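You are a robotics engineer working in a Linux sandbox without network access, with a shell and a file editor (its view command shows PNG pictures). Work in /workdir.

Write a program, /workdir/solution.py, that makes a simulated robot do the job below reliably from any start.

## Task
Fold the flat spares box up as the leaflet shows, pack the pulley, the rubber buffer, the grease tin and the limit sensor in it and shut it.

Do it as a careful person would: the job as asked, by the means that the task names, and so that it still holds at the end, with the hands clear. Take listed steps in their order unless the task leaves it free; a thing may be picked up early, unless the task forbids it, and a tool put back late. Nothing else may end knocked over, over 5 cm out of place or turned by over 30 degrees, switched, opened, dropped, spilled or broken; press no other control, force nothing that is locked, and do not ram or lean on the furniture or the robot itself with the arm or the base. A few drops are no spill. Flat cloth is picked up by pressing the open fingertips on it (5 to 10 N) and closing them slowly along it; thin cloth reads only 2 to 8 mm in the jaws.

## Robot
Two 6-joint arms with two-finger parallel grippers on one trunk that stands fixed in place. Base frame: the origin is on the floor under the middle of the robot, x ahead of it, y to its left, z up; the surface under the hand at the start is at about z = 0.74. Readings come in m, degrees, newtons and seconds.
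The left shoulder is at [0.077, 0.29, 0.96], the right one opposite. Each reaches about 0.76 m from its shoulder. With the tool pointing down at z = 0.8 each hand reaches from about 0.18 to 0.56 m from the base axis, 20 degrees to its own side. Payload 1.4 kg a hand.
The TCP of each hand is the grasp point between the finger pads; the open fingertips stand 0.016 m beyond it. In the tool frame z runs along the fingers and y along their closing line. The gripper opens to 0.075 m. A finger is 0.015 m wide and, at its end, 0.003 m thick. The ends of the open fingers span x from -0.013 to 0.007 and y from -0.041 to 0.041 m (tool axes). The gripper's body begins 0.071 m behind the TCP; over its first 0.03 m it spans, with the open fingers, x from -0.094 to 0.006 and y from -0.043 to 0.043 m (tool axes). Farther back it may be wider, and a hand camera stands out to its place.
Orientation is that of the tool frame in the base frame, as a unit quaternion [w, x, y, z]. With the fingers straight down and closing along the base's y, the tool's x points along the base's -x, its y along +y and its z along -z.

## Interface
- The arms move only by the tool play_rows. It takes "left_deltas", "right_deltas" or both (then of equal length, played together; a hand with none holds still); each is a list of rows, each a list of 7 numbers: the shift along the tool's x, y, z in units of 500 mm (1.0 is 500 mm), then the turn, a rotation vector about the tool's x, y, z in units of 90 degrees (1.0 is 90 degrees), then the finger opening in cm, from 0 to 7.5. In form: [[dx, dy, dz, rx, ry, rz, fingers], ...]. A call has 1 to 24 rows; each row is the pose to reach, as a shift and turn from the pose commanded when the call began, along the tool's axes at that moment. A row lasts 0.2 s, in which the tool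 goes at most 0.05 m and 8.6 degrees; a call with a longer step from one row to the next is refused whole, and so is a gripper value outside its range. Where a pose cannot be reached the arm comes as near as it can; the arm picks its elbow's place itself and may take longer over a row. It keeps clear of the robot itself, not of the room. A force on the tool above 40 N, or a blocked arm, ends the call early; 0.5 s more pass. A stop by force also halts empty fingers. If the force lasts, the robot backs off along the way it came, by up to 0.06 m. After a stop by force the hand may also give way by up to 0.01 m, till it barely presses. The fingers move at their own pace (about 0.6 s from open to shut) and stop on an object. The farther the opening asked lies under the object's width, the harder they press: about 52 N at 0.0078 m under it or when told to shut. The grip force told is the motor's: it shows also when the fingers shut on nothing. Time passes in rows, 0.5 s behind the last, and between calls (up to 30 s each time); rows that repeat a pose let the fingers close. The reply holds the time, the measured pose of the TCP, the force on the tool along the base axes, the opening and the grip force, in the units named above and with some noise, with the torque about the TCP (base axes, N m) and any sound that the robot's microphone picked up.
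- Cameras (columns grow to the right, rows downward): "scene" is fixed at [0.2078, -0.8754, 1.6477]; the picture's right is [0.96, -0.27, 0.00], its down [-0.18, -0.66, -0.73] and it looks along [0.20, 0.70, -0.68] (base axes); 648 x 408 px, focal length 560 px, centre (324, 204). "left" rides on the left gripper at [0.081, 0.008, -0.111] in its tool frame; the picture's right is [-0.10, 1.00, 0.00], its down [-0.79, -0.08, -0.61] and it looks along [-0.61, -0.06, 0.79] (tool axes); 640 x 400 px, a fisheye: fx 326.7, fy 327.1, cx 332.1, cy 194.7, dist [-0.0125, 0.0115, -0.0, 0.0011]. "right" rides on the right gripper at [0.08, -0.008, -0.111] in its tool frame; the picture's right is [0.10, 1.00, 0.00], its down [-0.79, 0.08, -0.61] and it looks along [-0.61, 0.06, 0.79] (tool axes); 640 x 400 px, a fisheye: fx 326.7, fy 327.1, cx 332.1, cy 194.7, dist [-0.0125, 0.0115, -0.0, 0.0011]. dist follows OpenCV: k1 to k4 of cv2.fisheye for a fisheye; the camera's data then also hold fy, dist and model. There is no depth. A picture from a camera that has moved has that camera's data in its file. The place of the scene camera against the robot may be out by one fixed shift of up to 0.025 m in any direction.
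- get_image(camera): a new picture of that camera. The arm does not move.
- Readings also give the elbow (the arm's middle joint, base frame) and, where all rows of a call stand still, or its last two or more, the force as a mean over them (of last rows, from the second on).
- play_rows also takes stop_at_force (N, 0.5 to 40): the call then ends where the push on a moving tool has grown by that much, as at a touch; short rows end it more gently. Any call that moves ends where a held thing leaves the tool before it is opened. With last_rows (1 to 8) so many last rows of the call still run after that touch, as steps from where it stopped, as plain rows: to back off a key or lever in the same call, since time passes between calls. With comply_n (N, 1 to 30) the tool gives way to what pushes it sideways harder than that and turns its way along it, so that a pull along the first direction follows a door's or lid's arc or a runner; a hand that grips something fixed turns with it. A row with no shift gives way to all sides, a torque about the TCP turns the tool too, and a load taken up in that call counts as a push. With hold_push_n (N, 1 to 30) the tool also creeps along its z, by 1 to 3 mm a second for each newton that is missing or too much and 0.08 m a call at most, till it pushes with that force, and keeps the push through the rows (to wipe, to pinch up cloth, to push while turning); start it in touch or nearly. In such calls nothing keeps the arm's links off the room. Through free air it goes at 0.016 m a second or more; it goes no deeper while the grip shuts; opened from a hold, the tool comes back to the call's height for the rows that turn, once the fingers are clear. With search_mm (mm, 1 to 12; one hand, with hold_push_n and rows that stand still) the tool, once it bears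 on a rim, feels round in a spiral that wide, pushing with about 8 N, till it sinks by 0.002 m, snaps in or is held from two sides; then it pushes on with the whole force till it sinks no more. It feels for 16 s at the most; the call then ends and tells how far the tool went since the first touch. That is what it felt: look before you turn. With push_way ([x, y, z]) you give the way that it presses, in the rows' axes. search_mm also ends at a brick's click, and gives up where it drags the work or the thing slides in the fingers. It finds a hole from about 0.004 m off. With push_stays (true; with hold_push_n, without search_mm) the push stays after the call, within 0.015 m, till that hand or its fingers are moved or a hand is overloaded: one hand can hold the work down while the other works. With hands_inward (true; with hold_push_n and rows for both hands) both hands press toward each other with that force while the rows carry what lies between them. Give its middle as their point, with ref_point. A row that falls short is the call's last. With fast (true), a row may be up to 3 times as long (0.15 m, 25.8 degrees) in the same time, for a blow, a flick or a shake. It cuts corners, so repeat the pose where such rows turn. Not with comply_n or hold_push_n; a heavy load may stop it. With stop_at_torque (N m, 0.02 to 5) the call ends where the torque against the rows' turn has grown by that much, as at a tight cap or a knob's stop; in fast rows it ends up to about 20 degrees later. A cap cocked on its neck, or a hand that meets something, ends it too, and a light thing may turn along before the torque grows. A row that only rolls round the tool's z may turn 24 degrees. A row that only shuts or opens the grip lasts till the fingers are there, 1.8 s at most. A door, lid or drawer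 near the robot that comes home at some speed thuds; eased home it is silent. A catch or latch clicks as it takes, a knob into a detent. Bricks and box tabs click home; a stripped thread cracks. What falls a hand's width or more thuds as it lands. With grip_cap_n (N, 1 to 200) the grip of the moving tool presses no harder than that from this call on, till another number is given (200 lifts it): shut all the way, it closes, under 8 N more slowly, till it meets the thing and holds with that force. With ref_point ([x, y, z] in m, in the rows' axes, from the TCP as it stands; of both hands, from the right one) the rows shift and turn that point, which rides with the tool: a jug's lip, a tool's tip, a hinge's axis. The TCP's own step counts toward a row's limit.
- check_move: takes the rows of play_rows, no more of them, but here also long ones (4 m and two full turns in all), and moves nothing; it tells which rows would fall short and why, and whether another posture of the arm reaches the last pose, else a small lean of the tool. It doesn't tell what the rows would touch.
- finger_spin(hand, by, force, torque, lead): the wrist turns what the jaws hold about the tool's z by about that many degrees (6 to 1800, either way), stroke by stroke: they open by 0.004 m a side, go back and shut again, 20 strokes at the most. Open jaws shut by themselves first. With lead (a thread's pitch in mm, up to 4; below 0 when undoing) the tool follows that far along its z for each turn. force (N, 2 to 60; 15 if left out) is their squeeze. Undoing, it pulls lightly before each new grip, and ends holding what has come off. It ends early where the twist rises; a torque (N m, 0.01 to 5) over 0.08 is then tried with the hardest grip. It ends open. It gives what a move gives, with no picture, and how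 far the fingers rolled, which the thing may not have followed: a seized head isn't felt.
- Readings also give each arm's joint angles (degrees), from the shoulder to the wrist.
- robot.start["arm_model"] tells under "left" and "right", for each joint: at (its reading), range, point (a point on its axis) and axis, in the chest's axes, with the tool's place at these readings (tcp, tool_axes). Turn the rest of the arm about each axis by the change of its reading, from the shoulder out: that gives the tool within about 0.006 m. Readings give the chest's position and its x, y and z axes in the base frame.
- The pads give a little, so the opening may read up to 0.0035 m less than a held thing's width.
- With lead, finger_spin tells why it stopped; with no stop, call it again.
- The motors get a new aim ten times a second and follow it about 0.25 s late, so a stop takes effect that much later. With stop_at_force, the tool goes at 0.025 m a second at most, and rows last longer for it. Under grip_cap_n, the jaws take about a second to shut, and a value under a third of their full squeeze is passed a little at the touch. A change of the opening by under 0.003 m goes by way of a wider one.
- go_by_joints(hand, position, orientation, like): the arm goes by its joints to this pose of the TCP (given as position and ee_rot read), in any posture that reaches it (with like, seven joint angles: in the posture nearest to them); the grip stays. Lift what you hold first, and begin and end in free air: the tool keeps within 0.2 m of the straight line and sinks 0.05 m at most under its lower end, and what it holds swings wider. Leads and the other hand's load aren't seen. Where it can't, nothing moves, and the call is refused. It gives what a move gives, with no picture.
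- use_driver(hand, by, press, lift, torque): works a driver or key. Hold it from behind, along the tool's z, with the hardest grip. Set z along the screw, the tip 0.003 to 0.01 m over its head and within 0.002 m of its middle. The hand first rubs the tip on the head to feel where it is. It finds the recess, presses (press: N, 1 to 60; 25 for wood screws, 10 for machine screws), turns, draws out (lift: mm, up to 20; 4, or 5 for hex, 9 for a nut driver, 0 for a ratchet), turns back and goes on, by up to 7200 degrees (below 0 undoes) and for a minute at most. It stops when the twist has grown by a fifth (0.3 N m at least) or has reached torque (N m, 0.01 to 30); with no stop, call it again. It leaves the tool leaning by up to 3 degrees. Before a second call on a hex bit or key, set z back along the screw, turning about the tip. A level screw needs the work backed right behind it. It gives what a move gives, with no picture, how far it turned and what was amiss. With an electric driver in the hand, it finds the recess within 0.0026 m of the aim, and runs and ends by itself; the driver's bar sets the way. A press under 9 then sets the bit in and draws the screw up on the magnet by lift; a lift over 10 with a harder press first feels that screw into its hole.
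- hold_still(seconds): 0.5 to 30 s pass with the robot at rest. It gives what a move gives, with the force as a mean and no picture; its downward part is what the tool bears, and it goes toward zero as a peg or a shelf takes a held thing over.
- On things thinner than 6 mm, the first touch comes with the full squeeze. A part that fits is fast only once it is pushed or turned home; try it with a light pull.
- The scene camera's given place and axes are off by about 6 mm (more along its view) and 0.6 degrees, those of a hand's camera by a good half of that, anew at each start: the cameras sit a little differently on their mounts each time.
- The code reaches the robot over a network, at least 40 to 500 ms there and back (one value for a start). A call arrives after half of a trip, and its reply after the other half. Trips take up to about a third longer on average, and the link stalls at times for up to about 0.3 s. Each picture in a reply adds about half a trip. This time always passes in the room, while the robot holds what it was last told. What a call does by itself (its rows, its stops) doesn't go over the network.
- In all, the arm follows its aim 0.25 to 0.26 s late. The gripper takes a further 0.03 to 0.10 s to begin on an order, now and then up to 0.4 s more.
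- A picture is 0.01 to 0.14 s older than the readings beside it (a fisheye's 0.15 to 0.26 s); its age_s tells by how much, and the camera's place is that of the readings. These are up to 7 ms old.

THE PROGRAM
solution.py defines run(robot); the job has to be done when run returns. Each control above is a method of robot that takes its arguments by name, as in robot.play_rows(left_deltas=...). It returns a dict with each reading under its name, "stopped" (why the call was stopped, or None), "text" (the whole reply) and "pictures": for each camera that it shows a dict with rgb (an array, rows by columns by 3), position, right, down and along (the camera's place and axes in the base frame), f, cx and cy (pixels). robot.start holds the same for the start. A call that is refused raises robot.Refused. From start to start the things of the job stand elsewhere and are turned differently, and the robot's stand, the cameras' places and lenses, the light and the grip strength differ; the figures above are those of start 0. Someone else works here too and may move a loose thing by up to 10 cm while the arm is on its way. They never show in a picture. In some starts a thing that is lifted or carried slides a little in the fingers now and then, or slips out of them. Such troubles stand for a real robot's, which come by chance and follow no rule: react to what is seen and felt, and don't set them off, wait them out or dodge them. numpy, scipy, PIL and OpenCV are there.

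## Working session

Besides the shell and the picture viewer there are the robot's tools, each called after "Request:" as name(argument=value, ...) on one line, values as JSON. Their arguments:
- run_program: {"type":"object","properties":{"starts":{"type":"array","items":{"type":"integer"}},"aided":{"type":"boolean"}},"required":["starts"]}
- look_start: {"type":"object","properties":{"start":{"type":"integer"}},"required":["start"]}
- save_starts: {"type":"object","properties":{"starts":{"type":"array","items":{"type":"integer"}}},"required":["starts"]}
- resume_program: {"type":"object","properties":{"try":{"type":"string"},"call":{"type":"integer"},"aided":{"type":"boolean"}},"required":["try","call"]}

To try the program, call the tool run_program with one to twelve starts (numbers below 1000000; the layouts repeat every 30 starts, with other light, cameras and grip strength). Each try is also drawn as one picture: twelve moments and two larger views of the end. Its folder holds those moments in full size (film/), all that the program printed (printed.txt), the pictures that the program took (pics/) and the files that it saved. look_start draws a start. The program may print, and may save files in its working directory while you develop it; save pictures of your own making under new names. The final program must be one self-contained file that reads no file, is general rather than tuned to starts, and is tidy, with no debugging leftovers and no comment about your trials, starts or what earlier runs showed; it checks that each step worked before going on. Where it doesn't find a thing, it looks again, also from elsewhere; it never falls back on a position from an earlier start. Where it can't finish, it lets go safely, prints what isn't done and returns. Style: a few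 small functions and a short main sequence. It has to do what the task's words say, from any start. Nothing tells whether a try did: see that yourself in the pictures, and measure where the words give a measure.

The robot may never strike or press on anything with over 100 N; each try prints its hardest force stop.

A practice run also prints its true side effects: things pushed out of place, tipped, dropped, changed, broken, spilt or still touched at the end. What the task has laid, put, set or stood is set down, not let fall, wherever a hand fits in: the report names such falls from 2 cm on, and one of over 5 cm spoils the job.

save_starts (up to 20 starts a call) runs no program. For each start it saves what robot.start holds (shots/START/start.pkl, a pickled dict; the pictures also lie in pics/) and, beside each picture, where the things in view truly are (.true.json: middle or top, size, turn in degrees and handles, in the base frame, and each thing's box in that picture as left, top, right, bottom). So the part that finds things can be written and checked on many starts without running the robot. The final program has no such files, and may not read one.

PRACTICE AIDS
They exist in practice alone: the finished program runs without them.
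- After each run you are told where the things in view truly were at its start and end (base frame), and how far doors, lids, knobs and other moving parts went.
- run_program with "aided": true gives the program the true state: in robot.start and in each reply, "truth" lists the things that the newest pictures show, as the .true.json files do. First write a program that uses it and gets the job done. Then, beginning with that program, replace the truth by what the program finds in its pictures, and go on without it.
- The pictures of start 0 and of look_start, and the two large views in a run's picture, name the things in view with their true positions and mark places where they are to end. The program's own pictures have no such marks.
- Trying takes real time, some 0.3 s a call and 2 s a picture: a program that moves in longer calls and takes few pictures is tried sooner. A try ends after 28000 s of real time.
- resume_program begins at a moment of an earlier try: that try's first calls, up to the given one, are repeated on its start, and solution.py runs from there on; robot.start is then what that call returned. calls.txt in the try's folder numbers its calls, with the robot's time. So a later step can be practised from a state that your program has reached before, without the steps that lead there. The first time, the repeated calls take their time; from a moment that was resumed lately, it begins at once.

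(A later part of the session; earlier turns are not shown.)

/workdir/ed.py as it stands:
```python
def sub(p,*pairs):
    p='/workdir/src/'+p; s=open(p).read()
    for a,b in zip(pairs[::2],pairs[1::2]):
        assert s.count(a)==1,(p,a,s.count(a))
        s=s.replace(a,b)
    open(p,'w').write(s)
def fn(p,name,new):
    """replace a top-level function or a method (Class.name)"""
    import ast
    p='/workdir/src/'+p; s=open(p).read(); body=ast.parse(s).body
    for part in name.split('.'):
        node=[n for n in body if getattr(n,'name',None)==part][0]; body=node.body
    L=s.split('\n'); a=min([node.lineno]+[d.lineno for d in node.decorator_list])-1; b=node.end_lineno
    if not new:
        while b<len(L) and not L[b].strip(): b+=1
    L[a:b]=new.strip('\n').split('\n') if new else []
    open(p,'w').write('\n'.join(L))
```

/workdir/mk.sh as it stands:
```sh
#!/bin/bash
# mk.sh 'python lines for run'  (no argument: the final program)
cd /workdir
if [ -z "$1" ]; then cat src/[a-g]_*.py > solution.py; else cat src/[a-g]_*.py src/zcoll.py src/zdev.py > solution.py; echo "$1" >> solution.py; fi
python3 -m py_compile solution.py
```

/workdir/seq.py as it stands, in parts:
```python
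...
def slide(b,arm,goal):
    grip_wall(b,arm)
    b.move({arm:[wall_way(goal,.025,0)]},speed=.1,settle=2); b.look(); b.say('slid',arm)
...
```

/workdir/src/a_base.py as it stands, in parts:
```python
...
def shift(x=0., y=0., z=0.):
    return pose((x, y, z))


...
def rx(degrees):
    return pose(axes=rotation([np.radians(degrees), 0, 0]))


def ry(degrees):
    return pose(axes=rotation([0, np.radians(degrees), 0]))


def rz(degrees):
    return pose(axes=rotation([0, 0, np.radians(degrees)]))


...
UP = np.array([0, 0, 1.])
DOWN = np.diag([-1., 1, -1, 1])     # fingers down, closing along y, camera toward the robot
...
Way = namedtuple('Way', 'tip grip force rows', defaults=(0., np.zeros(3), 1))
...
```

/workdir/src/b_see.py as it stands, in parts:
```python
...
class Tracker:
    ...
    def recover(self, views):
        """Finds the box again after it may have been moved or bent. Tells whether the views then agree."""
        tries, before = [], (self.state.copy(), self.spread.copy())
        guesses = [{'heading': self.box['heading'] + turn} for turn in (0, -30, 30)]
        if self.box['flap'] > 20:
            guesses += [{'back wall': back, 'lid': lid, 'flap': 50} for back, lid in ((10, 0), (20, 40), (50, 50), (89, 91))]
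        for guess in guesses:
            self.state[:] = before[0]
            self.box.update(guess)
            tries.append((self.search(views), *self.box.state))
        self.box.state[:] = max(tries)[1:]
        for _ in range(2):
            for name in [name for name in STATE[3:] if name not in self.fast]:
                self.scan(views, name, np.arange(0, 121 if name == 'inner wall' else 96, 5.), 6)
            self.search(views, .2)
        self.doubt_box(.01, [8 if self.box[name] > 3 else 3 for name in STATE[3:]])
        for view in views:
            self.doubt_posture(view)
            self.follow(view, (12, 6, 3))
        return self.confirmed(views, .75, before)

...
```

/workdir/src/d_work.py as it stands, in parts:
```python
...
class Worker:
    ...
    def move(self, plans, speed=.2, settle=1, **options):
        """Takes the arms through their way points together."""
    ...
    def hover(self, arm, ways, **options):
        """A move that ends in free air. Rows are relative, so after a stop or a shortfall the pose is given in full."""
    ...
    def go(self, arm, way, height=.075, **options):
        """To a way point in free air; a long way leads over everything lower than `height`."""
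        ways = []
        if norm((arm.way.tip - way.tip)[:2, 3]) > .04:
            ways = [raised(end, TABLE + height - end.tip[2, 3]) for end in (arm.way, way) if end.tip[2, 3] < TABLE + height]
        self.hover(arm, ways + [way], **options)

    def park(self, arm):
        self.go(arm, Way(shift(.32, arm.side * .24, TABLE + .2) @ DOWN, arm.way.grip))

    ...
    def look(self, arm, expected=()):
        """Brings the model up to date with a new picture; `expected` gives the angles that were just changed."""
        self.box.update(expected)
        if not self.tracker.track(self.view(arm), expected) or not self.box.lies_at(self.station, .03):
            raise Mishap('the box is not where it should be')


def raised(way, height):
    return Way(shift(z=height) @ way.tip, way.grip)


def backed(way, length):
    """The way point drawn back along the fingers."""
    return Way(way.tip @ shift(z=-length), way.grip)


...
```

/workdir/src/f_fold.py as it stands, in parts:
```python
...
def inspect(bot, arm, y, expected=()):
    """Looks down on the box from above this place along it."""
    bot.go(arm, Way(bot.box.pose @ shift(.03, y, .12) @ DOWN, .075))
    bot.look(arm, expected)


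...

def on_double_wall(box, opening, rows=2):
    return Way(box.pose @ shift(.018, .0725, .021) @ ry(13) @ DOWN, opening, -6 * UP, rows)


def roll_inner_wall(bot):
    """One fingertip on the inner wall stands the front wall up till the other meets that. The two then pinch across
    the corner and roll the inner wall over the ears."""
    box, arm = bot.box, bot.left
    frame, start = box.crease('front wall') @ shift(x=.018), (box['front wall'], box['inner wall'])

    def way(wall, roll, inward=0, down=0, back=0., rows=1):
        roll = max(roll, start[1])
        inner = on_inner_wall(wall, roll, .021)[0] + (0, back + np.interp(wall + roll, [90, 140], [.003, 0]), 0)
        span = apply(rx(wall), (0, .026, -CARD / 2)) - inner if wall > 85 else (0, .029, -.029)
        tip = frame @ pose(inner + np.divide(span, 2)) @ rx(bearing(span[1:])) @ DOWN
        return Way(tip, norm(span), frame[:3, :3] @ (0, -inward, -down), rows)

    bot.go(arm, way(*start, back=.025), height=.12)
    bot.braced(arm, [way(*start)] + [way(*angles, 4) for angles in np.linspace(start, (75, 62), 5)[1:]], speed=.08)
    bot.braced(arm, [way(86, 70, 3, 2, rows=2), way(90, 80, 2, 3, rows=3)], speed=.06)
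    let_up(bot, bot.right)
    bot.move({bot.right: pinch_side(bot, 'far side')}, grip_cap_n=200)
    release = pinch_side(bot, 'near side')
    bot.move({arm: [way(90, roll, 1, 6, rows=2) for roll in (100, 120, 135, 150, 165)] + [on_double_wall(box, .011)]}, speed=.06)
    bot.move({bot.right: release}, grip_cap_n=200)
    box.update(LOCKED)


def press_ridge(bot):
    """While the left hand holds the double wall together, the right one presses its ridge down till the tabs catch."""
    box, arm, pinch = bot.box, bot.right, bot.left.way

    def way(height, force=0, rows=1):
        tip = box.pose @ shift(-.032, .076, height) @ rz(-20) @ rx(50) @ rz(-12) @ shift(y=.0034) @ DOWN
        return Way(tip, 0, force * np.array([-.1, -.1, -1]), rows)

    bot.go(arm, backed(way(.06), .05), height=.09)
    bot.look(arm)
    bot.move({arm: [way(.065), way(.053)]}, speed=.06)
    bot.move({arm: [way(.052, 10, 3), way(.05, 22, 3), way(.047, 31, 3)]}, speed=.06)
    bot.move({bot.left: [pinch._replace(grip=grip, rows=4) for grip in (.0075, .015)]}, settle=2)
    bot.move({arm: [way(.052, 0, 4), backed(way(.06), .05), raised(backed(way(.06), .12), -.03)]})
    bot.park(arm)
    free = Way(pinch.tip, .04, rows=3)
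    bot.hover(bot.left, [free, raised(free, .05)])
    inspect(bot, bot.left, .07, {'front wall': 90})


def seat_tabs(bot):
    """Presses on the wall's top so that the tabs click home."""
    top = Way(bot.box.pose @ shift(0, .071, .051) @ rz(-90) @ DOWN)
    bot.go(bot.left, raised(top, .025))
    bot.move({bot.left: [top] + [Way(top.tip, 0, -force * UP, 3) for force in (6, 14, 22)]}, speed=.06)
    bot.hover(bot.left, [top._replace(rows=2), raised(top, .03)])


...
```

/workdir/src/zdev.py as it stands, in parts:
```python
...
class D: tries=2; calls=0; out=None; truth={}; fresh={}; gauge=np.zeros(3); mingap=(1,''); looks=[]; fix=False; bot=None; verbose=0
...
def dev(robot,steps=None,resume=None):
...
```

```bash
cd /workdir && cat > /tmp/e1.py <<'E'
from ed import *
fn('f_fold.py','on_double_wall','''def on_double_wall(box, height, opening, down=0):
    return Way(box.pose @ shift(.018, .0725, height) @ ry(13) @ DOWN, opening, -down * UP, 3)
''')
sub('f_fold.py',"+ [on_double_wall(box, .011)]}, speed=.06)","+ [on_double_wall(box, .021, .011, 6)]},\n             speed=.06)")
fn('f_fold.py','press_ridge','''def tabs_clicked(bot):
    return bot.sounds.count('click') >= 2


def press_ridge(bot):
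    """The right hand bears on the double wall's ridge while the left one squeezes and eases by turns: a squeeze
    brings the tabs over their slots, and they sink once the fingers let the card slide."""
    box, arm = bot.box, bot.right

    def way(y, height, force=0, rows=1):
        return Way(box.pose @ shift(-.045, y, height) @ rx(30) @ rz(-60) @ DOWN, 0, force * np.array([0, -.1, -1]), rows)

    def pinch(*openings):
        for opening in openings:
            bot.move({bot.left: [on_double_wall(box, .018, opening)]}, settle=3)

    bot.go(arm, backed(way(.069, .06), .04), height=.09)
    bot.look(arm)
    pinch(.018, .0075)
    for y in (.069, .072, .066):
        bot.move({arm: [way(y, .065), way(y, .053)]}, speed=.06)
        for force in (20, 24, 26, 26):
            bot.move({arm: [way(y, .05, force, 5)]}, speed=.06)
            pinch(.015, .0075)
            if tabs_clicked(bot):
                break
        bot.move({arm: [way(y, .052, 0, 4), way(y, .062)]}, speed=.06)
        if tabs_clicked(bot):
            break
    bot.move({arm: [backed(arm.way, .05), raised(backed(arm.way, .1), -.03)]})
    bot.park(arm)
    free = Way(bot.left.way.tip, .04, rows=3)
    bot.hover(bot.left, [free, raised(free, .05)])
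    inspect(bot, bot.left, .07, {'front wall': 90})
''')
sub('f_fold.py',"""    seat_tabs(bot)
    if bot.sounds.count('click') < 2:
        seat_tabs(bot)
""","""    for _ in range(2):
        if not tabs_clicked(bot):
            seat_tabs(bot)
""")
E
PYTHONPATH=. python3 /tmp/e1.py && cat > exp.py <<'E'
def run(robot): D.tries=2; dev(robot,steps=[survey,fold_sides,fold_ears,fold_front])
E
./mk.sh "$(cat exp.py)"; sed -n '/^def on_double_wall/,/^def fold_lid_flaps/p' src/f_fold.py | head -120
```

```text
def on_double_wall(box, height, opening, down=0):
    return Way(box.pose @ shift(.018, .0725, height) @ ry(13) @ DOWN, opening, -down * UP, 3)


def roll_inner_wall(bot):
    """One fingertip on the inner wall stands the front wall up till the other meets that. The two then pinch across
    the corner and roll the inner wall over the ears."""
    box, arm = bot.box, bot.left
    frame, start = box.crease('front wall') @ shift(x=.018), (box['front wall'], box['inner wall'])

    def way(wall, roll, inward=0, down=0, back=0., rows=1):
        roll = max(roll, start[1])
        inner = on_inner_wall(wall, roll, .021)[0] + (0, back + np.interp(wall + roll, [90, 140], [.003, 0]), 0)
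        span = apply(rx(wall), (0, .026, -CARD / 2)) - inner if wall > 85 else (0, .029, -.029)
        tip = frame @ pose(inner + np.divide(span, 2)) @ rx(bearing(span[1:])) @ DOWN
        return Way(tip, norm(span), frame[:3, :3] @ (0, -inward, -down), rows)

    bot.go(arm, way(*start, back=.025), height=.12)
    bot.braced(arm, [way(*start)] + [way(*angles, 4) for angles in np.linspace(start, (75, 62), 5)[1:]], speed=.08)
    bot.braced(arm, [way(86, 70, 3, 2, rows=2), way(90, 80, 2, 3, rows=3)], speed=.06)
    let_up(bot, bot.right)
    bot.move({bot.right: pinch_side(bot, 'far side')}, grip_cap_n=200)
    release = pinch_side(bot, 'near side')
    bot.move({arm: [way(90, roll, 1, 6, rows=2) for roll in (100, 120, 135, 150, 165)] + [on_double_wall(box, .021, .011, 6)]},
             speed=.06)
    bot.move({bot.right: release}, grip_cap_n=200)
    box.update(LOCKED)


def tabs_clicked(bot):
    return bot.sounds.count('click') >= 2


def press_ridge(bot):
    """The right hand bears on the double wall's ridge while the left one squeezes and eases by turns: a squeeze
    brings the tabs over their slots, and they sink once the fingers let the card slide."""
    box, arm = bot.box, bot.right

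    def way(y, height, force=0, rows=1):
        return Way(box.pose @ shift(-.045, y, height) @ rx(30) @ rz(-60) @ DOWN, 0, force * np.array([0, -.1, -1]), rows)

    def pinch(*openings):
        for opening in openings:
            bot.move({bot.left: [on_double_wall(box, .018, opening)]}, settle=3)

    bot.go(arm, backed(way(.069, .06), .04), height=.09)
    bot.look(arm)
    pinch(.018, .0075)
    for y in (.069, .072, .066):
        bot.move({arm: [way(y, .065), way(y, .053)]}, speed=.06)
        for force in (20, 24, 26, 26):
            bot.move({arm: [way(y, .05, force, 5)]}, speed=.06)
            pinch(.015, .0075)
            if tabs_clicked(bot):
                break
        bot.move({arm: [way(y, .052, 0, 4), way(y, .062)]}, speed=.06)
        if tabs_clicked(bot):
            break
    bot.move({arm: [backed(arm.way, .05), raised(backed(arm.way, .1), -.03)]})
    bot.park(arm)
    free = Way(bot.left.way.tip, .04, rows=3)
    bot.hover(bot.left, [free, raised(free, .05)])
    inspect(bot, bot.left, .07, {'front wall': 90})


def seat_tabs(bot):
    """Presses on the wall's top so that the tabs click home."""
    top = Way(bot.box.pose @ shift(0, .071, .051) @ rz(-90) @ DOWN)
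    bot.go(bot.left, raised(top, .025))
    bot.move({bot.left: [top] + [Way(top.tip, 0, -force * UP, 3) for force in (6, 14, 22)]}, speed=.06)
    bot.hover(bot.left, [top._replace(rows=2), raised(top, .03)])


def fold_front(bot):
    box = bot.box
    if box['front wall'] < 75:
        if not bot.right.way.force.any():
            place_blank(bot)
            hold_base(bot)
        insist('the front wall is not up', lambda: box['front wall'] + box['inner wall'] > 50, lambda: raise_front_wall(bot))
        bot.sounds = ''
        roll_inner_wall(bot)
        press_ridge(bot)
        if box['front wall'] < 75:
            box.update(SPRUNG)
            raise Mishap('the inner wall sprang back')
    box.update(LOCKED)
    bot.tracker.fast = set(LOCKED)
    for _ in range(2):
        if not tabs_clicked(bot):
            seat_tabs(bot)


def fold_lid_flaps(bot):
```

```bash
cd /workdir && ./mk.sh 'def run(robot): D.tries=5; dev(robot)'
```

```text
(no output)
```

Request:
run_program(starts=[21,8,31,59,49,30,32,36,37,39,40,41], aided=true)

```text
start 21: the program ran to its end; ended at 926 s after 500 calls; force stops 0; side effects: none; picture: runs/098_start21/film.png
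truly, at the start (base frame, m): flat spares box middle [0.361, 0.042, 0.741], turned -178.0 degrees; pulley middle [0.494, 0.211, 0.749], turned -113.0 degrees; flat spares box inside top [0.361, 0.04, 0.743], turned -178.0 degrees; rubber buffer middle [0.556, 0.2, 0.749], turned -163.0 degrees; grease tin middle [0.523, 0.128, 0.749], turned -125.0 degrees; limit sensor middle [0.587, -0.021, 0.748], turned 30.0 degrees; flat spares box right back ear middle [0.27, -0.061, 0.741], turned to 0.0 degrees (shut 90.0, open 0.0); flat spares box back wall middle [0.364, -0.058, 0.741], turned to -0.0 degrees (shut 90.0, open 0.0); flat spares box right side middle [0.266, 0.039, 0.741], turned to -0.0 degrees (shut 90.0, open 0.0); flat spares box right lid wing middle [0.283, -0.159, 0.741], turned to 0.0 degrees (shut 90.0, open 0.0); flat spares box lid middle [0.367, -0.153, 0.741], turned to 0.0 degrees (shut 90.0, open 0.0); flat spares box inner wall middle [0.356, 0.195, 0.741], turned to 0.0 degrees (shut 90.0, open 0.0); flat spares box wall top middle [0.357, 0.169, 0.741], turned to -0.0 degrees (shut 90.0, open 0.0); flat spares box front wall middle [0.358, 0.142, 0.741], turned to -0.0 degrees (shut 90.0, open 0.0); flat spares box right front ear middle [0.263, 0.141, 0.741], turned to -0.0 degrees (shut 90.0, open 0.0); flat spares box left back ear middle [0.459, -0.055, 0.741], turned to 0.0 degrees (shut 90.0, open 0.0)
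truly, at the end (base frame, m): flat spares box middle [0.351, 0.009, 0.741], turned -179.0 degrees; flat spares box inside top [0.351, 0.007, 0.743], turned -179.0 degrees; flat spares box wall top middle [0.349, 0.082, 0.789], turned to 77.5 degrees (shut 90.0, open 0.0); flat spares box front wall middle [0.349, 0.086, 0.765], turned to 89.5 degrees (shut 90.0, open 0.0); white guide roller middle [0.425, 0.34, 0.746], turned -90.0 degrees; orange bridge bar middle [0.35, 0.38, 0.744], turned 0.0 degrees; flat spares box inner wall middle [0.349, 0.079, 0.767], turned to 101.5 degrees (shut 90.0, open 0.0); flat spares box back wall middle [0.353, -0.069, 0.765], turned to 87.5 degrees (shut 90.0, open 0.0); flat spares box right back ear middle [0.307, -0.066, 0.765], turned to 89.8 degrees (shut 90.0, open 0.0); brass spacer middle [0.425, 0.415, 0.746], turned -90.0 degrees; white guide roller middle [0.5, 0.34, 0.746], turned -90.0 degrees; flat spares box lid middle [0.351, 0.002, 0.786], turned to 94.4 degrees (shut 90.0, open 0.0); flat spares box right side middle [0.279, 0.007, 0.765], turned to 89.5 degrees (shut 90.0, open 0.0); flat spares box right lid wing middle [0.284, 0.003, 0.768], turned to 91.1 degrees (shut 90.0, open 0.0); flat spares box left side middle [0.423, 0.01, 0.765], turned to 89.5 degrees (shut 90.0, open 0.0); brass spacer middle [0.5, 0.415, 0.746], turned -90.0 degrees
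truly, parts that move: flat spares box right back ear turns from 90 (shut) to 0 (open) degrees: 0 at the start, -19.3 to 172 on the way, 89.8 at the end; flat spares box back wall turns from 90 (shut) to 0 (open) degrees: -0 at the start, -1.6 to 90.5 on the way, 87.5 at the end; flat spares box right side turns from 90 (shut) to 0 (open) degrees: -0 at the start, -0 to 143.8 on the way, 89.5 at the end; flat spares box right lid wing turns from 90 (shut) to 0 (open) degrees: 0 at the start, 0 to 172 on the way, 91.1 at the end; flat spares box lid turns from 90 (shut) to 0 (open) degrees: 0 at the start, -0.5 to 94.4 on the way, 94.4 at the end; flat spares box inner wall turns from 90 (shut) to 0 (open) degrees: 0 at the start, -0.3 to 119.9 on the way, 101.5 at the end; flat spares box wall top turns from 90 (shut) to 0 (open) degrees: -0 at the start, -0.5 to 83.2 on the way, 77.5 at the end; flat spares box front wall turns from 90 (shut) to 0 (open) degrees: -0 at the start, -0.4 to 91.7 on the way, 89.5 at the end

start 8: the program ran to its end; ended at 821 s after 463 calls; force stops 0; side effects: none; picture: runs/098_start8/film.png
truly, at the start (base frame, m): flat spares box middle [0.369, 0.119, 0.741], turned 140.0 degrees; pulley middle [0.569, 0.212, 0.749], turned -46.0 degrees; flat spares box inside top [0.368, 0.118, 0.743], turned 140.0 degrees; rubber buffer middle [0.572, -0.008, 0.749], turned 84.0 degrees; grease tin middle [0.505, -0.124, 0.749], turned 83.0 degrees; limit sensor middle [0.529, 0.055, 0.748], turned 156.0 degrees; flat spares box right side middle [0.295, 0.18, 0.741], turned to -0.0 degrees (shut 90.0, open 0.0); flat spares box right back ear middle [0.232, 0.103, 0.741], turned to 0.0 degrees (shut 90.0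, open 0.0); flat spares box back wall middle [0.305, 0.042, 0.741], turned to -0.0 degrees (shut 90.0, open 0.0); flat spares box right front ear middle [0.361, 0.259, 0.741], turned to -0.0 degrees (shut 90.0, open 0.0); flat spares box left lid wing middle [0.307, -0.088, 0.741], turned to 0.0 degrees (shut 90.0, open 0.0); flat spares box lid middle [0.244, -0.031, 0.741], turned to -0.0 degrees (shut 90.0, open 0.0); flat spares box front wall middle [0.433, 0.196, 0.741], turned to -0.0 degrees (shut 90.0, open 0.0); flat spares box lid flap middle [0.186, -0.101, 0.741], turned to 0.0 degrees (shut 90.0, open 0.0); flat spares box wall top middle [0.45, 0.217, 0.741], turned to -0.0 degrees (shut 90.0, open 0.0); flat spares box left side middle [0.442, 0.058, 0.741], turned to -0.0 degrees (shut 90.0, open 0.0)
truly, at the end (base frame, m): flat spares box middle [0.342, 0.005, 0.741], turned -180.0 degrees; flat spares box inside top [0.342, 0.004, 0.743], turned -180.0 degrees; flat spares box wall top middle [0.342, 0.079, 0.789], turned to 80.9 degrees (shut 90.0, open 0.0); flat spares box front wall middle [0.342, 0.082, 0.765], turned to 89.5 degrees (shut 90.0, open 0.0); flat spares box inner wall middle [0.342, 0.075, 0.766], turned to 98.1 degrees (shut 90.0, open 0.0); flat spares box back wall middle [0.343, -0.072, 0.765], turned to 88.2 degrees (shut 90.0, open 0.0); flat spares box right back ear middle [0.297, -0.068, 0.765], turned to 90.7 degrees (shut 90.0, open 0.0); white guide roller middle [0.425, 0.39, 0.746], turned -90.0 degrees; orange bridge bar middle [0.35, 0.43, 0.744], turned 0.0 degrees; flat spares box lid middle [0.342, -0.001, 0.787], turned to 93.2 degrees (shut 90.0, open 0.0); flat spares box right lid wing middle [0.276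, 0.001, 0.769], turned to 91.0 degrees (shut 90.0, open 0.0); flat spares box right side middle [0.271, 0.005, 0.765], turned to 89.4 degrees (shut 90.0, open 0.0); white guide roller middle [0.5, 0.39, 0.746], turned -90.0 degrees; flat spares box left side middle [0.414, 0.005, 0.765], turned to 89.4 degrees (shut 90.0, open 0.0); brass spacer middle [0.425, 0.465, 0.746], turned -90.0 degrees; brass spacer middle [0.5, 0.465, 0.746], turned -90.0 degrees
truly, parts that move: flat spares box right side turns from 90 (shut) to 0 (open) degrees: -0 at the start, -0 to 142.8 on the way, 89.4 at the end; flat spares box right back ear turns from 90 (shut) to 0 (open) degrees: 0 at the start, -17.1 to 172 on the way, 90.7 at the end; flat spares box back wall turns from 90 (shut) to 0 (open) degrees: -0 at the start, -2 to 90.5 on the way, 88.2 at the end; flat spares box right front ear turns from 90 (shut) to 0 (open) degrees: -0 at the start, -17.1 to 137.9 on the way, 89.6 at the end; flat spares box left lid wing turns from 90 (shut) to 0 (open) degrees: 0 at the start, 0 to 172 on the way, 91.1 at the end; flat spares box lid turns from 90 (shut) to 0 (open) degrees: -0 at the start, -0.5 to 93.2 on the way, 93.2 at the end; flat spares box front wall turns from 90 (shut) to 0 (open) degrees: -0 at the start, -0.5 to 91 on the way, 89.5 at the end; flat spares box lid flap turns from 90 (shut) to 0 (open) degrees: 0 at the start, 0 to 113.9 on the way, 86.6 at the end

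start 31: the program ran to its end; ended at 553 s after 312 calls; force stops 0; side effects: none; picture: runs/098_start31/film.png
truly, at the start (base frame, m): flat spares box middle [0.37, -0.079, 0.741], turned 177.0 degrees; pulley middle [0.557, -0.123, 0.749], turned -35.0 degrees; flat spares box inside top [0.37, -0.08, 0.743], turned 177.0 degrees; rubber buffer middle [0.555, -0.033, 0.749], turned -54.0 degrees; grease tin middle [0.529, 0.134, 0.749], turned -7.0 degrees; limit sensor middle [0.559, -0.208, 0.748], turned -175.0 degrees; flat spares box back wall middle [0.365, -0.179, 0.741], turned to -0.0 degrees (shut 90.0, open 0.0); flat spares box right back ear middle [0.271, -0.173, 0.741], turned to 0.0 degrees (shut 90.0, open 0.0); flat spares box left back ear middle [0.46, -0.183, 0.741], turned to 0.0 degrees (shut 90.0, open 0.0); flat spares box lid middle [0.361, -0.274, 0.741], turned to 0.0 degrees (shut 90.0, open 0.0); flat spares box right front ear middle [0.281, 0.028, 0.741], turned to -0.0 degrees (shut 90.0, open 0.0); flat spares box right side middle [0.275, -0.074, 0.741], turned to -0.0 degrees (shut 90.0, open 0.0); flat spares box left side middle [0.466, -0.083, 0.741], turned to -0.0 degrees (shut 90.0, open 0.0); flat spares box right lid wing middle [0.276, -0.272, 0.741], turned to 0.0 degrees (shut 90.0, open 0.0); flat spares box left lid wing middle [0.445, -0.281, 0.741], turned to 0.0 degrees (shut 90.0, open 0.0); flat spares box wall top middle [0.377, 0.048, 0.741], turned to -0.0 degrees (shut 90.0, open 0.0)
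truly, at the end (base frame, m): flat spares box middle [0.331, 0.007, 0.741], turned 179.0 degrees; flat spares box inside top [0.331, 0.005, 0.743], turned 179.0 degrees; flat spares box wall top middle [0.333, 0.08, 0.789], turned to 75.9 degrees (shut 90.0, open 0.0); orange bridge bar middle [0.35, 0.33, 0.744], turned 0.0 degrees; white guide roller middle [0.425, 0.29, 0.746], turned -90.0 degrees; flat spares box front wall middle [0.333, 0.084, 0.765], turned to 89.6 degrees (shut 90.0, open 0.0); flat spares box right front ear middle [0.29, 0.081, 0.765], turned to 89.6 degrees (shut 90.0, open 0.0); flat spares box inner wall middle [0.333, 0.077, 0.767], turned to 103.0 degrees (shut 90.0, open 0.0); flat spares box back wall middle [0.329, -0.069, 0.765], turned to 90.3 degrees (shut 90.0, open 0.0); flat spares box right back ear middle [0.284, -0.065, 0.765], turned to 89.8 degrees (shut 90.0, open 0.0); brass spacer middle [0.425, 0.365, 0.746], turned -90.0 degrees; white guide roller middle [0.5, 0.29, 0.746], turned -90.0 degrees; flat spares box lid middle [0.331, 0.002, 0.786], turned to 91.7 degrees (shut 90.0, open 0.0); flat spares box right lid wing middle [0.265, 0.006, 0.768], turned to 91.6 degrees (shut 90.0, open 0.0); flat spares box right side middle [0.259, 0.009, 0.765], turned to 89.4 degrees (shut 90.0, open 0.0); brass spacer middle [0.5, 0.365, 0.746], turned -90.0 degrees
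truly, parts that move: flat spares box back wall turns from 90 (shut) to 0 (open) degrees: -0 at the start, -1.9 to 90.6 on the way, 90.3 at the end; flat spares box right back ear turns from 90 (shut) to 0 (open) degrees: 0 at the start, -21.9 to 172 on the way, 89.8 at the end; flat spares box left back ear turns from 90 (shut) to 0 (open) degrees: 0 at the start, -13.7 to 172 on the way, 89.8 at the end; flat spares box lid turns from 90 (shut) to 0 (open) degrees: 0 at the start, -0.5 to 91.7 on the way, 91.7 at the end; flat spares box right front ear turns from 90 (shut) to 0 (open) degrees: -0 at the start, -22 to 135.9 on the way, 89.6 at the end; flat spares box right side turns from 90 (shut) to 0 (open) degrees: -0 at the start, -0 to 145 on the way, 89.4 at the end; flat spares box left side turns from 90 (shut) to 0 (open) degrees: -0 at the start, -0 to 141.5 on the way, 89.4 at the end; flat spares box right lid wing turns from 90 (shut) to 0 (open) degrees: 0 at the start, 0 to 172 on the way, 91.6 at the end

start 59: the program ran to its end; ended at 593 s after 353 calls; force stops 0; side effects: none; picture: runs/098_start59/film.png
truly, at the start (base frame, m): flat spares box middle [0.377, 0.002, 0.741], turned 159.0 degrees; pulley middle [0.576, 0.083, 0.749], turned 97.0 degrees; flat spares box inside top [0.377, 0.001, 0.743], turned 159.0 degrees; rubber buffer middle [0.581, 0.213, 0.749], turned 175.0 degrees; grease tin middle [0.579, 0.017, 0.749], turned -94.0 degrees; limit sensor middle [0.512, -0.139, 0.748], turned -153.0 degrees; flat spares box right front ear middle [0.324, 0.132, 0.741], turned to -0.0 degrees (shut 90.0, open 0.0); white guide roller middle [0.375, 0.29, 0.746], turned -90.0 degrees; flat spares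 box inner wall middle [0.431, 0.146, 0.741], turned to 0.0 degrees (shut 90.0, open 0.0); flat spares box wall top middle [0.422, 0.121, 0.741], turned to -0.0 degrees (shut 90.0, open 0.0); flat spares box front wall middle [0.412, 0.096, 0.741], turned to -0.0 degrees (shut 90.0, open 0.0); white guide roller middle [0.45, 0.29, 0.746], turned -90.0 degrees; orange bridge bar middle [0.3, 0.33, 0.744], turned 0.0 degrees; flat spares box right side middle [0.288, 0.036, 0.741], turned to -0.0 degrees (shut 90.0, open 0.0); brass spacer middle [0.375, 0.365, 0.746], turned -90.0 degrees; flat spares box right back ear middle [0.253, -0.058, 0.741], turned to 0.0 degrees (shut 90.0, open 0.0)
truly, at the end (base frame, m): flat spares box middle [0.34, 0.006, 0.741], turned 179.0 degrees; flat spares box inside top [0.34, 0.004, 0.743], turned 179.0 degrees; white guide roller middle [0.375, 0.29, 0.746], turned -90.0 degrees; flat spares box wall top middle [0.341, 0.079, 0.789], turned to 88.8 degrees (shut 90.0, open 0.0); orange bridge bar middle [0.3, 0.33, 0.744], turned 0.0 degrees; flat spares box front wall middle [0.341, 0.082, 0.765], turned to 89.4 degrees (shut 90.0, open 0.0); flat spares box right front ear middle [0.298, 0.079, 0.765], turned to 89.6 degrees (shut 90.0, open 0.0); flat spares box inner wall middle [0.341, 0.075, 0.765], turned to 90.3 degrees (shut 90.0, open 0.0); white guide roller middle [0.45, 0.29, 0.746], turned -90.0 degrees; brass spacer middle [0.375, 0.365, 0.746], turned -90.0 degrees; flat spares box back wall middle [0.339, -0.072, 0.765], turned to 87.8 degrees (shut 90.0, open 0.0); brass spacer middle [0.45, 0.365, 0.746], turned -90.0 degrees; flat spares box lid middle [0.34, -0.001, 0.787], turned to 93.5 degrees (shut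 90.0, open 0.0); steel thumb nut middle [0.52, 0.3, 0.747], turned 90.0 degrees; flat spares box right lid wing middle [0.273, 0.002, 0.769], turned to 91.0 degrees (shut 90.0, open 0.0); flat spares box right side middle [0.268, 0.006, 0.765], turned to 89.4 degrees (shut 90.0, open 0.0)
truly, parts that move: flat spares box right front ear turns from 90 (shut) to 0 (open) degrees: -0 at the start, -17.8 to 137.4 on the way, 89.6 at the end; flat spares box inner wall turns from 90 (shut) to 0 (open) degrees: 0 at the start, -0.3 to 105.4 on the way, 90.3 at the end; flat spares box wall top turns from 90 (shut) to 0 (open) degrees: -0 at the start, -0.5 to 96.5 on the way, 88.8 at the end; flat spares box front wall turns from 90 (shut) to 0 (open) degrees: -0 at the start, -0.4 to 94.1 on the way, 89.4 at the end; flat spares box right side turns from 90 (shut) to 0 (open) degrees: -0 at the start, -0 to 143.1 on the way, 89.4 at the end; flat spares box right back ear turns from 90 (shut) to 0 (open) degrees: 0 at the start, -17.8 to 172 on the way, 90 at the end; flat spares box right lid wing turns from 90 (shut) to 0 (open) degrees: 0 at the start, 0 to 172 on the way, 91 at the end; flat spares box lid turns from 90 (shut) to 0 (open) degrees: 0 at the start, -0.6 to 93.5 on the way, 93.5 at the end

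start 49: the program ran to its end; ended at 407 s after 217 calls; force stops 2, the hardest at 70 N; side effects: none; picture: runs/098_start49/film.png
truly, at the start (base frame, m): flat spares box middle [0.412, 0.008, 0.741], turned 147.0 degrees; pulley middle [0.624, -0.038, 0.749], turned -108.0 degrees; flat spares box inside top [0.412, 0.006, 0.743], turned 147.0 degrees; rubber buffer middle [0.634, 0.118, 0.749], turned 70.0 degrees; grease tin middle [0.672, -0.112, 0.749], turned 23.0 degrees; limit sensor middle [0.538, -0.208, 0.748], turned 42.0 degrees; flat spares box left lid wing middle [0.377, -0.205, 0.741], turned to 0.0 degrees (shut 90.0, open 0.0); flat spares box lid middle [0.307, -0.157, 0.741], turned to -0.0 degrees (shut 90.0, open 0.0); flat spares box lid flap middle [0.258, -0.233, 0.741], turned to 0.0 degrees (shut 90.0, open 0.0); flat spares box left back ear middle [0.438, -0.128, 0.741], turned to 0.0 degrees (shut 90.0, open 0.0); flat spares box back wall middle [0.358, -0.077, 0.741], turned to -0.0 degrees (shut 90.0, open 0.0); flat spares box right lid wing middle [0.234, -0.113, 0.741], turned to 0.0 degrees (shut 90.0, open 0.0); flat spares box right front ear middle [0.388, 0.145, 0.741], turned to -0.0 degrees (shut 90.0, open 0.0); flat spares box right side middle [0.332, 0.059, 0.741], turned to -0.0 degrees (shut 90.0, open 0.0); flat spares box right back ear middle [0.279, -0.025, 0.741], turned to 0.0 degrees (shut 90.0, open 0.0); flat spares box front wall middle [0.467, 0.092, 0.741], turned to -0.0 degrees (shut 90.0, open 0.0)
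truly, at the end (base frame, m): flat spares box middle [0.418, 0.006, 0.741], turned 180.0 degrees; pulley middle [0.624, -0.038, 0.749], turned -108.0 degrees; flat spares box inside top [0.418, 0.005, 0.743], turned 180.0 degrees; rubber buffer middle [0.634, 0.118, 0.749], turned 70.0 degrees; grease tin middle [0.672, -0.112, 0.749], turned 23.0 degrees; limit sensor middle [0.578, -0.242, 0.748], turned 43.0 degrees; flat spares box right lid wing middle [0.332, -0.191, 0.742], turned to 0.2 degrees (shut 90.0, open 0.0); flat spares box lid flap middle [0.416, -0.279, 0.742], turned to 0.5 degrees (shut 90.0, open 0.0); flat spares box inner wall middle [0.42, 0.159, 0.748], turned to 15.8 degrees (shut 90.0, open 0.0); flat spares box lid middle [0.417, -0.189, 0.742], turned to -0.0 degrees (shut 90.0, open 0.0); orange bridge bar middle [0.4, 0.33, 0.744], turned 0.0 degrees; flat spares box right front ear middle [0.324, 0.109, 0.742], turned to 0.2 degrees (shut 90.0, open 0.0); flat spares box wall top middle [0.419, 0.133, 0.742], turned to 0.0 degrees (shut 90.0, open 0.0); white guide roller middle [0.475, 0.29, 0.746], turned -90.0 degrees; flat spares box right back ear middle [0.322, -0.093, 0.742], turned to 0.2 degrees (shut 90.0, open 0.0); flat spares box front wall middle [0.419, 0.107, 0.742], turned to 0.1 degrees (shut 90.0, open 0.0)
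truly, parts that move: flat spares box left lid wing turns from 90 (shut) to 0 (open) degrees: 0 at the start, 0 to 0.5 on the way, 0.4 at the end; flat spares box lid turns from 90 (shut) to 0 (open) degrees: -0 at the start, -0.3 to 0.1 on the way, -0 at the end; flat spares box lid flap turns from 90 (shut) to 0 (open) degrees: 0 at the start, 0 to 0.7 on the way, 0.5 at the end; flat spares box left back ear turns from 90 (shut) to 0 (open) degrees: 0 at the start, 0 to 0.8 on the way, 0.7 at the end; flat spares box back wall turns from 90 (shut) to 0 (open) degrees: -0 at the start, -0.1 to 0.3 on the way, 0 at the end; flat spares box right lid wing turns from 90 (shut) to 0 (open) degrees: 0 at the start, 0 to 0.3 on the way, 0.2 at the end; flat spares box right front ear turns from 90 (shut) to 0 (open) degrees: -0 at the start, -0 to 0.2 on the way, 0.2 at the end; flat spares box right side turns from 90 (shut) to 0 (open) degrees: -0 at the start, -0 to 0.3 on the way, 0.3 at the end

start 30: the program ran to its end; ended at 605 s after 377 calls; force stops 1, the hardest at 44 N; side effects: none; picture: runs/098_start30/film.png
truly, at the start (base frame, m): flat spares box middle [0.3, 0.023, 0.741], turned -171.0 degrees; pulley middle [0.557, 0.098, 0.749], turned -125.0 degrees; flat spares box inside top [0.3, 0.021, 0.743], turned -171.0 degrees; rubber buffer middle [0.478, -0.052, 0.749], turned 93.0 degrees; grease tin middle [0.465, 0.067, 0.749], turned 170.0 degrees; limit sensor middle [0.547, 0.019, 0.748], turned -104.0 degrees; flat spares box back wall middle [0.316, -0.076, 0.741], turned to -0.0 degrees (shut 90.0, open 0.0); white guide roller middle [0.325, 0.29, 0.746], turned -90.0 degrees; flat spares box inner wall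 middle [0.275, 0.175, 0.741], turned to 0.0 degrees (shut 90.0, open 0.0); flat spares box lid middle [0.331, -0.17, 0.741], turned to 0.0 degrees (shut 90.0, open 0.0); flat spares box left front ear middle [0.377, 0.139, 0.741], turned to -0.0 degrees (shut 90.0, open 0.0); flat spares box wall top middle [0.279, 0.148, 0.741], turned to -0.0 degrees (shut 90.0, open 0.0); white guide roller middle [0.4, 0.29, 0.746], turned -90.0 degrees; flat spares box right back ear middle [0.222, -0.091, 0.741], turned to 0.0 degrees (shut 90.0, open 0.0); flat spares box left back ear middle [0.41, -0.06, 0.741], turned to 0.0 degrees (shut 90.0, open 0.0); flat spares box front wall middle [0.283, 0.122, 0.741], turned to -0.0 degrees (shut 90.0, open 0.0)
truly, at the end (base frame, m): flat spares box middle [0.338, 0.005, 0.741], turned 179.0 degrees; flat spares box inside top [0.338, 0.004, 0.743], turned 179.0 degrees; white guide roller middle [0.325, 0.29, 0.746], turned -90.0 degrees; white guide roller middle [0.4, 0.29, 0.746], turned -90.0 degrees; flat spares box wall top middle [0.338, 0.079, 0.789], turned to 81.3 degrees (shut 90.0, open 0.0); orange bridge bar middle [0.25, 0.33, 0.744], turned 0.0 degrees; brass spacer middle [0.325, 0.365, 0.746], turned -90.0 degrees; flat spares box front wall middle [0.338, 0.082, 0.765], turned to 89.5 degrees (shut 90.0, open 0.0); flat spares box inner wall middle [0.338, 0.075, 0.766], turned to 97.7 degrees (shut 90.0, open 0.0); flat spares box back wall middle [0.337, -0.072, 0.765], turned to 87.6 degrees (shut 90.0, open 0.0); brass spacer middle [0.4, 0.365, 0.746], turned -90.0 degrees; steel thumb nut middle [0.47, 0.3, 0.747], turned 90.0 degrees; steel thumb nut middle [0.47, 0.36, 0.747], turned 90.0 degrees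; flat spares box lid middle [0.338, -0.002, 0.787], turned to 93.9 degrees (shut 90.0, open 0.0); flat spares box right side middle [0.267, 0.006, 0.765], turned to 91.5 degrees (shut 90.0, open 0.0); flat spares box right lid wing middle [0.271, 0.001, 0.769], turned to 90.9 degrees (shut 90.0, open 0.0)
truly, parts that move: flat spares box back wall turns from 90 (shut) to 0 (open) degrees: -0 at the start, -0.2 to 90.5 on the way, 87.6 at the end; flat spares box inner wall turns from 90 (shut) to 0 (open) degrees: 0 at the start, -0.2 to 100.2 on the way, 97.7 at the end; flat spares box lid turns from 90 (shut) to 0 (open) degrees: 0 at the start, -0.6 to 93.9 on the way, 93.9 at the end; flat spares box left front ear turns from 90 (shut) to 0 (open) degrees: -0 at the start, -23.9 to 147.7 on the way, 89.6 at the end; flat spares box wall top turns from 90 (shut) to 0 (open) degrees: -0 at the start, -0.5 to 98.5 on the way, 81.3 at the end; flat spares box right back ear turns from 90 (shut) to 0 (open) degrees: 0 at the start, -24.6 to 171.7 on the way, 89.5 at the end; flat spares box left back ear turns from 90 (shut) to 0 (open) degrees: 0 at the start, -23.9 to 172 on the way, 89.9 at the end; flat spares box front wall turns from 90 (shut) to 0 (open) degrees: -0 at the start, -0.3 to 93.5 on the way, 89.5 at the end

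start 32: the program ran to its end; ended at 743 s after 496 calls; force stops 0; side effects: none; picture: runs/098_start32/film.png
truly, at the start (base frame, m): flat spares box middle [0.249, 0.02, 0.741], turned -174.0 degrees; pulley middle [0.419, 0.218, 0.749], turned 154.0 degrees; flat spares box inside top [0.249, 0.018, 0.743], turned -174.0 degrees; rubber buffer middle [0.432, -0.187, 0.749], turned 114.0 degrees; grease tin middle [0.451, -0.109, 0.749], turned 132.0 degrees; limit sensor middle [0.517, 0.076, 0.748], turned 32.0 degrees; flat spares box left front ear middle [0.332, 0.132, 0.741], turned to -0.0 degrees (shut 90.0, open 0.0); flat spares box wall top middle [0.235, 0.146, 0.741], turned to -0.0 degrees (shut 90.0, open 0.0); flat spares box inner wall middle [0.232, 0.173, 0.741], turned to 0.0 degrees (shut 90.0, open 0.0); flat spares box front wall middle [0.238, 0.12, 0.741], turned to -0.0 degrees (shut 90.0, open 0.0); flat spares box lid middle [0.271, -0.174, 0.741], turned to 0.0 degrees (shut 90.0, open 0.0); flat spares box left lid wing middle [0.355, -0.168, 0.741], turned to 0.0 degrees (shut 90.0, open 0.0); flat spares box back wall middle [0.26, -0.08, 0.741], turned to -0.0 degrees (shut 90.0, open 0.0); white guide roller middle [0.325, 0.29, 0.746], turned -90.0 degrees; flat spares box left side middle [0.344, 0.03, 0.741], turned to -0.0 degrees (shut 90.0, open 0.0); flat spares box left back ear middle [0.354, -0.069, 0.741], turned to 0.0 degrees (shut 90.0, open 0.0)
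truly, at the end (base frame, m): flat spares box middle [0.337, 0.002, 0.741], turned -180.0 degrees; pulley middle [0.427, 0.27, 0.749], turned 161.0 degrees; flat spares box inside top [0.337, 0.0, 0.743], turned -180.0 degrees; rubber buffer middle [0.313, -0.026, 0.752], turned 94.0 degrees; grease tin middle [0.365, 0.027, 0.752], turned 104.0 degrees; limit sensor middle [0.362, -0.025, 0.751], turned 83.0 degrees; flat spares box lid flap middle [0.337, -0.276, 0.757], turned to 55.2 degrees (shut 90.0, open 0.0); flat spares box right lid wing middle [0.271, -0.197, 0.759], turned to 91.6 degrees (shut 90.0, open 0.0); white guide roller middle [0.325, 0.29, 0.746], turned -90.0 degrees; flat spares box left lid wing middle [0.404, -0.197, 0.759], turned to 91.9 degrees (shut 90.0, open 0.0); flat spares box lid middle [0.337, -0.194, 0.741], turned to -0.0 degrees (shut 90.0, open 0.0); white guide roller middle [0.398, 0.292, 0.746], turned -89.0 degrees; flat spares box wall top middle [0.337, 0.075, 0.789], turned to 79.9 degrees (shut 90.0, open 0.0); orange bridge bar middle [0.25, 0.33, 0.744], turned 0.0 degrees; brass spacer middle [0.325, 0.365, 0.746], turned -90.0 degrees; flat spares box front wall middle [0.337, 0.078, 0.765], turned to 89.5 degrees (shut 90.0, open 0.0)
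truly, parts that move: flat spares box left front ear turns from 90 (shut) to 0 (open) degrees: -0 at the start, -16.2 to 141.9 on the way, 89.6 at the end; flat spares box wall top turns from 90 (shut) to 0 (open) degrees: -0 at the start, -1.2 to 86.1 on the way, 79.9 at the end; flat spares box inner wall turns from 90 (shut) to 0 (open) degrees: 0 at the start, -0.2 to 122.7 on the way, 99.1 at the end; flat spares box front wall turns from 90 (shut) to 0 (open) degrees: -0 at the start, -0.3 to 90.6 on the way, 89.5 at the end; flat spares box lid turns from 90 (shut) to 0 (open) degrees: 0 at the start, -0.5 to 0.2 on the way, -0 at the end; flat spares box left lid wing turns from 90 (shut) to 0 (open) degrees: 0 at the start, 0 to 172 on the way, 91.9 at the end; flat spares box back wall turns from 90 (shut) to 0 (open) degrees: -0 at the start, -2.1 to 0.5 on the way, 0 at the end; flat spares box left side turns from 90 (shut) to 0 (open) degrees: -0 at the start, -0 to 142.4 on the way, 88.8 at the end

start 36: the program ran to its end; ended at 194 s after 140 calls; force stops 0; side effects: none; picture: runs/098_start36/film.png
truly, at the start (base frame, m): flat spares box middle [0.37, 0.004, 0.741], turned 153.0 degrees; pulley middle [0.521, -0.093, 0.749], turned 123.0 degrees; flat spares box inside top [0.37, 0.003, 0.743], turned 153.0 degrees; rubber buffer middle [0.598, 0.277, 0.749], turned 1.0 degrees; grease tin middle [0.638, -0.035, 0.749], turned 61.0 degrees; limit sensor middle [0.584, 0.101, 0.748], turned 61.0 degrees; flat spares box back wall middle [0.325, -0.085, 0.741], turned to -0.0 degrees (shut 90.0, open 0.0); flat spares box lid middle [0.282, -0.17, 0.741], turned to -0.0 degrees (shut 90.0, open 0.0); flat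 spares box left back ear middle [0.41, -0.128, 0.741], turned to 0.0 degrees (shut 90.0, open 0.0); flat spares box right back ear middle [0.241, -0.042, 0.741], turned to 0.0 degrees (shut 90.0, open 0.0); flat spares box right front ear middle [0.331, 0.138, 0.741], turned to -0.0 degrees (shut 90.0, open 0.0); flat spares box left lid wing middle [0.357, -0.211, 0.741], turned to 0.0 degrees (shut 90.0, open 0.0); flat spares box right lid wing middle [0.205, -0.135, 0.741], turned to 0.0 degrees (shut 90.0, open 0.0); flat spares box left side middle [0.455, -0.039, 0.741], turned to -0.0 degrees (shut 90.0, open 0.0); flat spares box right side middle [0.285, 0.047, 0.741], turned to -0.0 degrees (shut 90.0, open 0.0); flat spares box front wall middle [0.415, 0.094, 0.741], turned to -0.0 degrees (shut 90.0, open 0.0)
truly, at the end (base frame, m): flat spares box middle [0.37, 0.004, 0.741], turned 153.0 degrees; pulley middle [0.521, -0.093, 0.749], turned 123.0 degrees; flat spares box inside top [0.37, 0.003, 0.743], turned 153.0 degrees; rubber buffer middle [0.598, 0.277, 0.749], turned 1.0 degrees; grease tin middle [0.638, -0.035, 0.749], turned 61.0 degrees; limit sensor middle [0.584, 0.101, 0.748], turned 61.0 degrees; flat spares box left lid wing middle [0.357, -0.211, 0.741], turned to 0.0 degrees (shut 90.0, open 0.0); flat spares box lid flap middle [0.242, -0.251, 0.741], turned to 0.0 degrees (shut 90.0, open 0.0); flat spares box lid middle [0.282, -0.17, 0.741], turned to -0.0 degrees (shut 90.0, open 0.0); flat spares box right front ear middle [0.331, 0.138, 0.741], turned to -0.0 degrees (shut 90.0, open 0.0); white guide roller middle [0.425, 0.34, 0.746], turned -90.0 degrees; orange bridge bar middle [0.35, 0.38, 0.744], turned 0.0 degrees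; flat spares box left back ear middle [0.41, -0.128, 0.741], turned to 0.0 degrees (shut 90.0, open 0.0); flat spares box inner wall middle [0.439, 0.142, 0.741], turned to 0.0 degrees (shut 90.0, open 0.0); flat spares box wall top middle [0.427, 0.118, 0.741], turned to -0.0 degrees (shut 90.0, open 0.0); flat spares box back wall middle [0.325, -0.085, 0.741], turned to -0.0 degrees (shut 90.0, open 0.0)
truly, parts that move: flat spares box back wall turns from 90 (shut) to 0 (open) degrees: -0 at the start, -0 to -0 on the way, -0 at the end; flat spares box lid turns from 90 (shut) to 0 (open) degrees: -0 at the start, -0 to -0 on the way, -0 at the end; flat spares box left back ear turns from 90 (shut) to 0 (open) degrees: 0 at the start, 0 to 0 on the way, 0 at the end; flat spares box right back ear turns from 90 (shut) to 0 (open) degrees: 0 at the start, 0 to 0 on the way, 0 at the end; flat spares box right front ear turns from 90 (shut) to 0 (open) degrees: -0 at the start, -0 to -0 on the way, -0 at the end; flat spares box left lid wing turns from 90 (shut) to 0 (open) degrees: 0 at the start, 0 to 0 on the way, 0 at the end; flat spares box right lid wing turns from 90 (shut) to 0 (open) degrees: 0 at the start, 0 to 0 on the way, 0 at the end; flat spares box left side turns from 90 (shut) to 0 (open) degrees: -0 at the start, -0 to -0 on the way, -0 at the end

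start 37: the program ran to its end; ended at 751 s after 405 calls; force stops 0; side effects: none; picture: runs/098_start37/film.png
truly, at the start (base frame, m): flat spares box middle [0.352, 0.1, 0.741], turned 174.0 degrees; pulley middle [0.607, 0.163, 0.749], turned -166.0 degrees; flat spares box inside top [0.352, 0.098, 0.743], turned 174.0 degrees; rubber buffer middle [0.526, 0.173, 0.749], turned -25.0 degrees; grease tin middle [0.549, -0.06, 0.749], turned 99.0 degrees; limit sensor middle [0.546, -0.153, 0.748], turned -179.0 degrees; flat spares box wall top middle [0.365, 0.227, 0.741], turned to -0.0 degrees (shut 90.0, open 0.0); flat spares box front wall middle [0.362, 0.2, 0.741], turned to -0.0 degrees (shut 90.0, open 0.0); flat spares box lid middle [0.332, -0.094, 0.741], turned to 0.0 degrees (shut 90.0, open 0.0); flat spares box inner wall middle [0.367, 0.253, 0.741], turned to 0.0 degrees (shut 90.0, open 0.0); flat spares box right lid wing middle [0.247, -0.089, 0.741], turned to 0.0 degrees (shut 90.0, open 0.0); flat spares box lid flap middle [0.323, -0.184, 0.741], turned to 0.0 degrees (shut 90.0, open 0.0); flat spares box left front ear middle [0.457, 0.192, 0.741], turned to -0.0 degrees (shut 90.0, open 0.0); flat spares box left lid wing middle [0.416, -0.106, 0.741], turned to 0.0 degrees (shut 90.0, open 0.0); flat spares box right front ear middle [0.268, 0.212, 0.741], turned to -0.0 degrees (shut 90.0, open 0.0); flat spares box back wall middle [0.342, 0.0, 0.741], turned to -0.0 degrees (shut 90.0, open 0.0)
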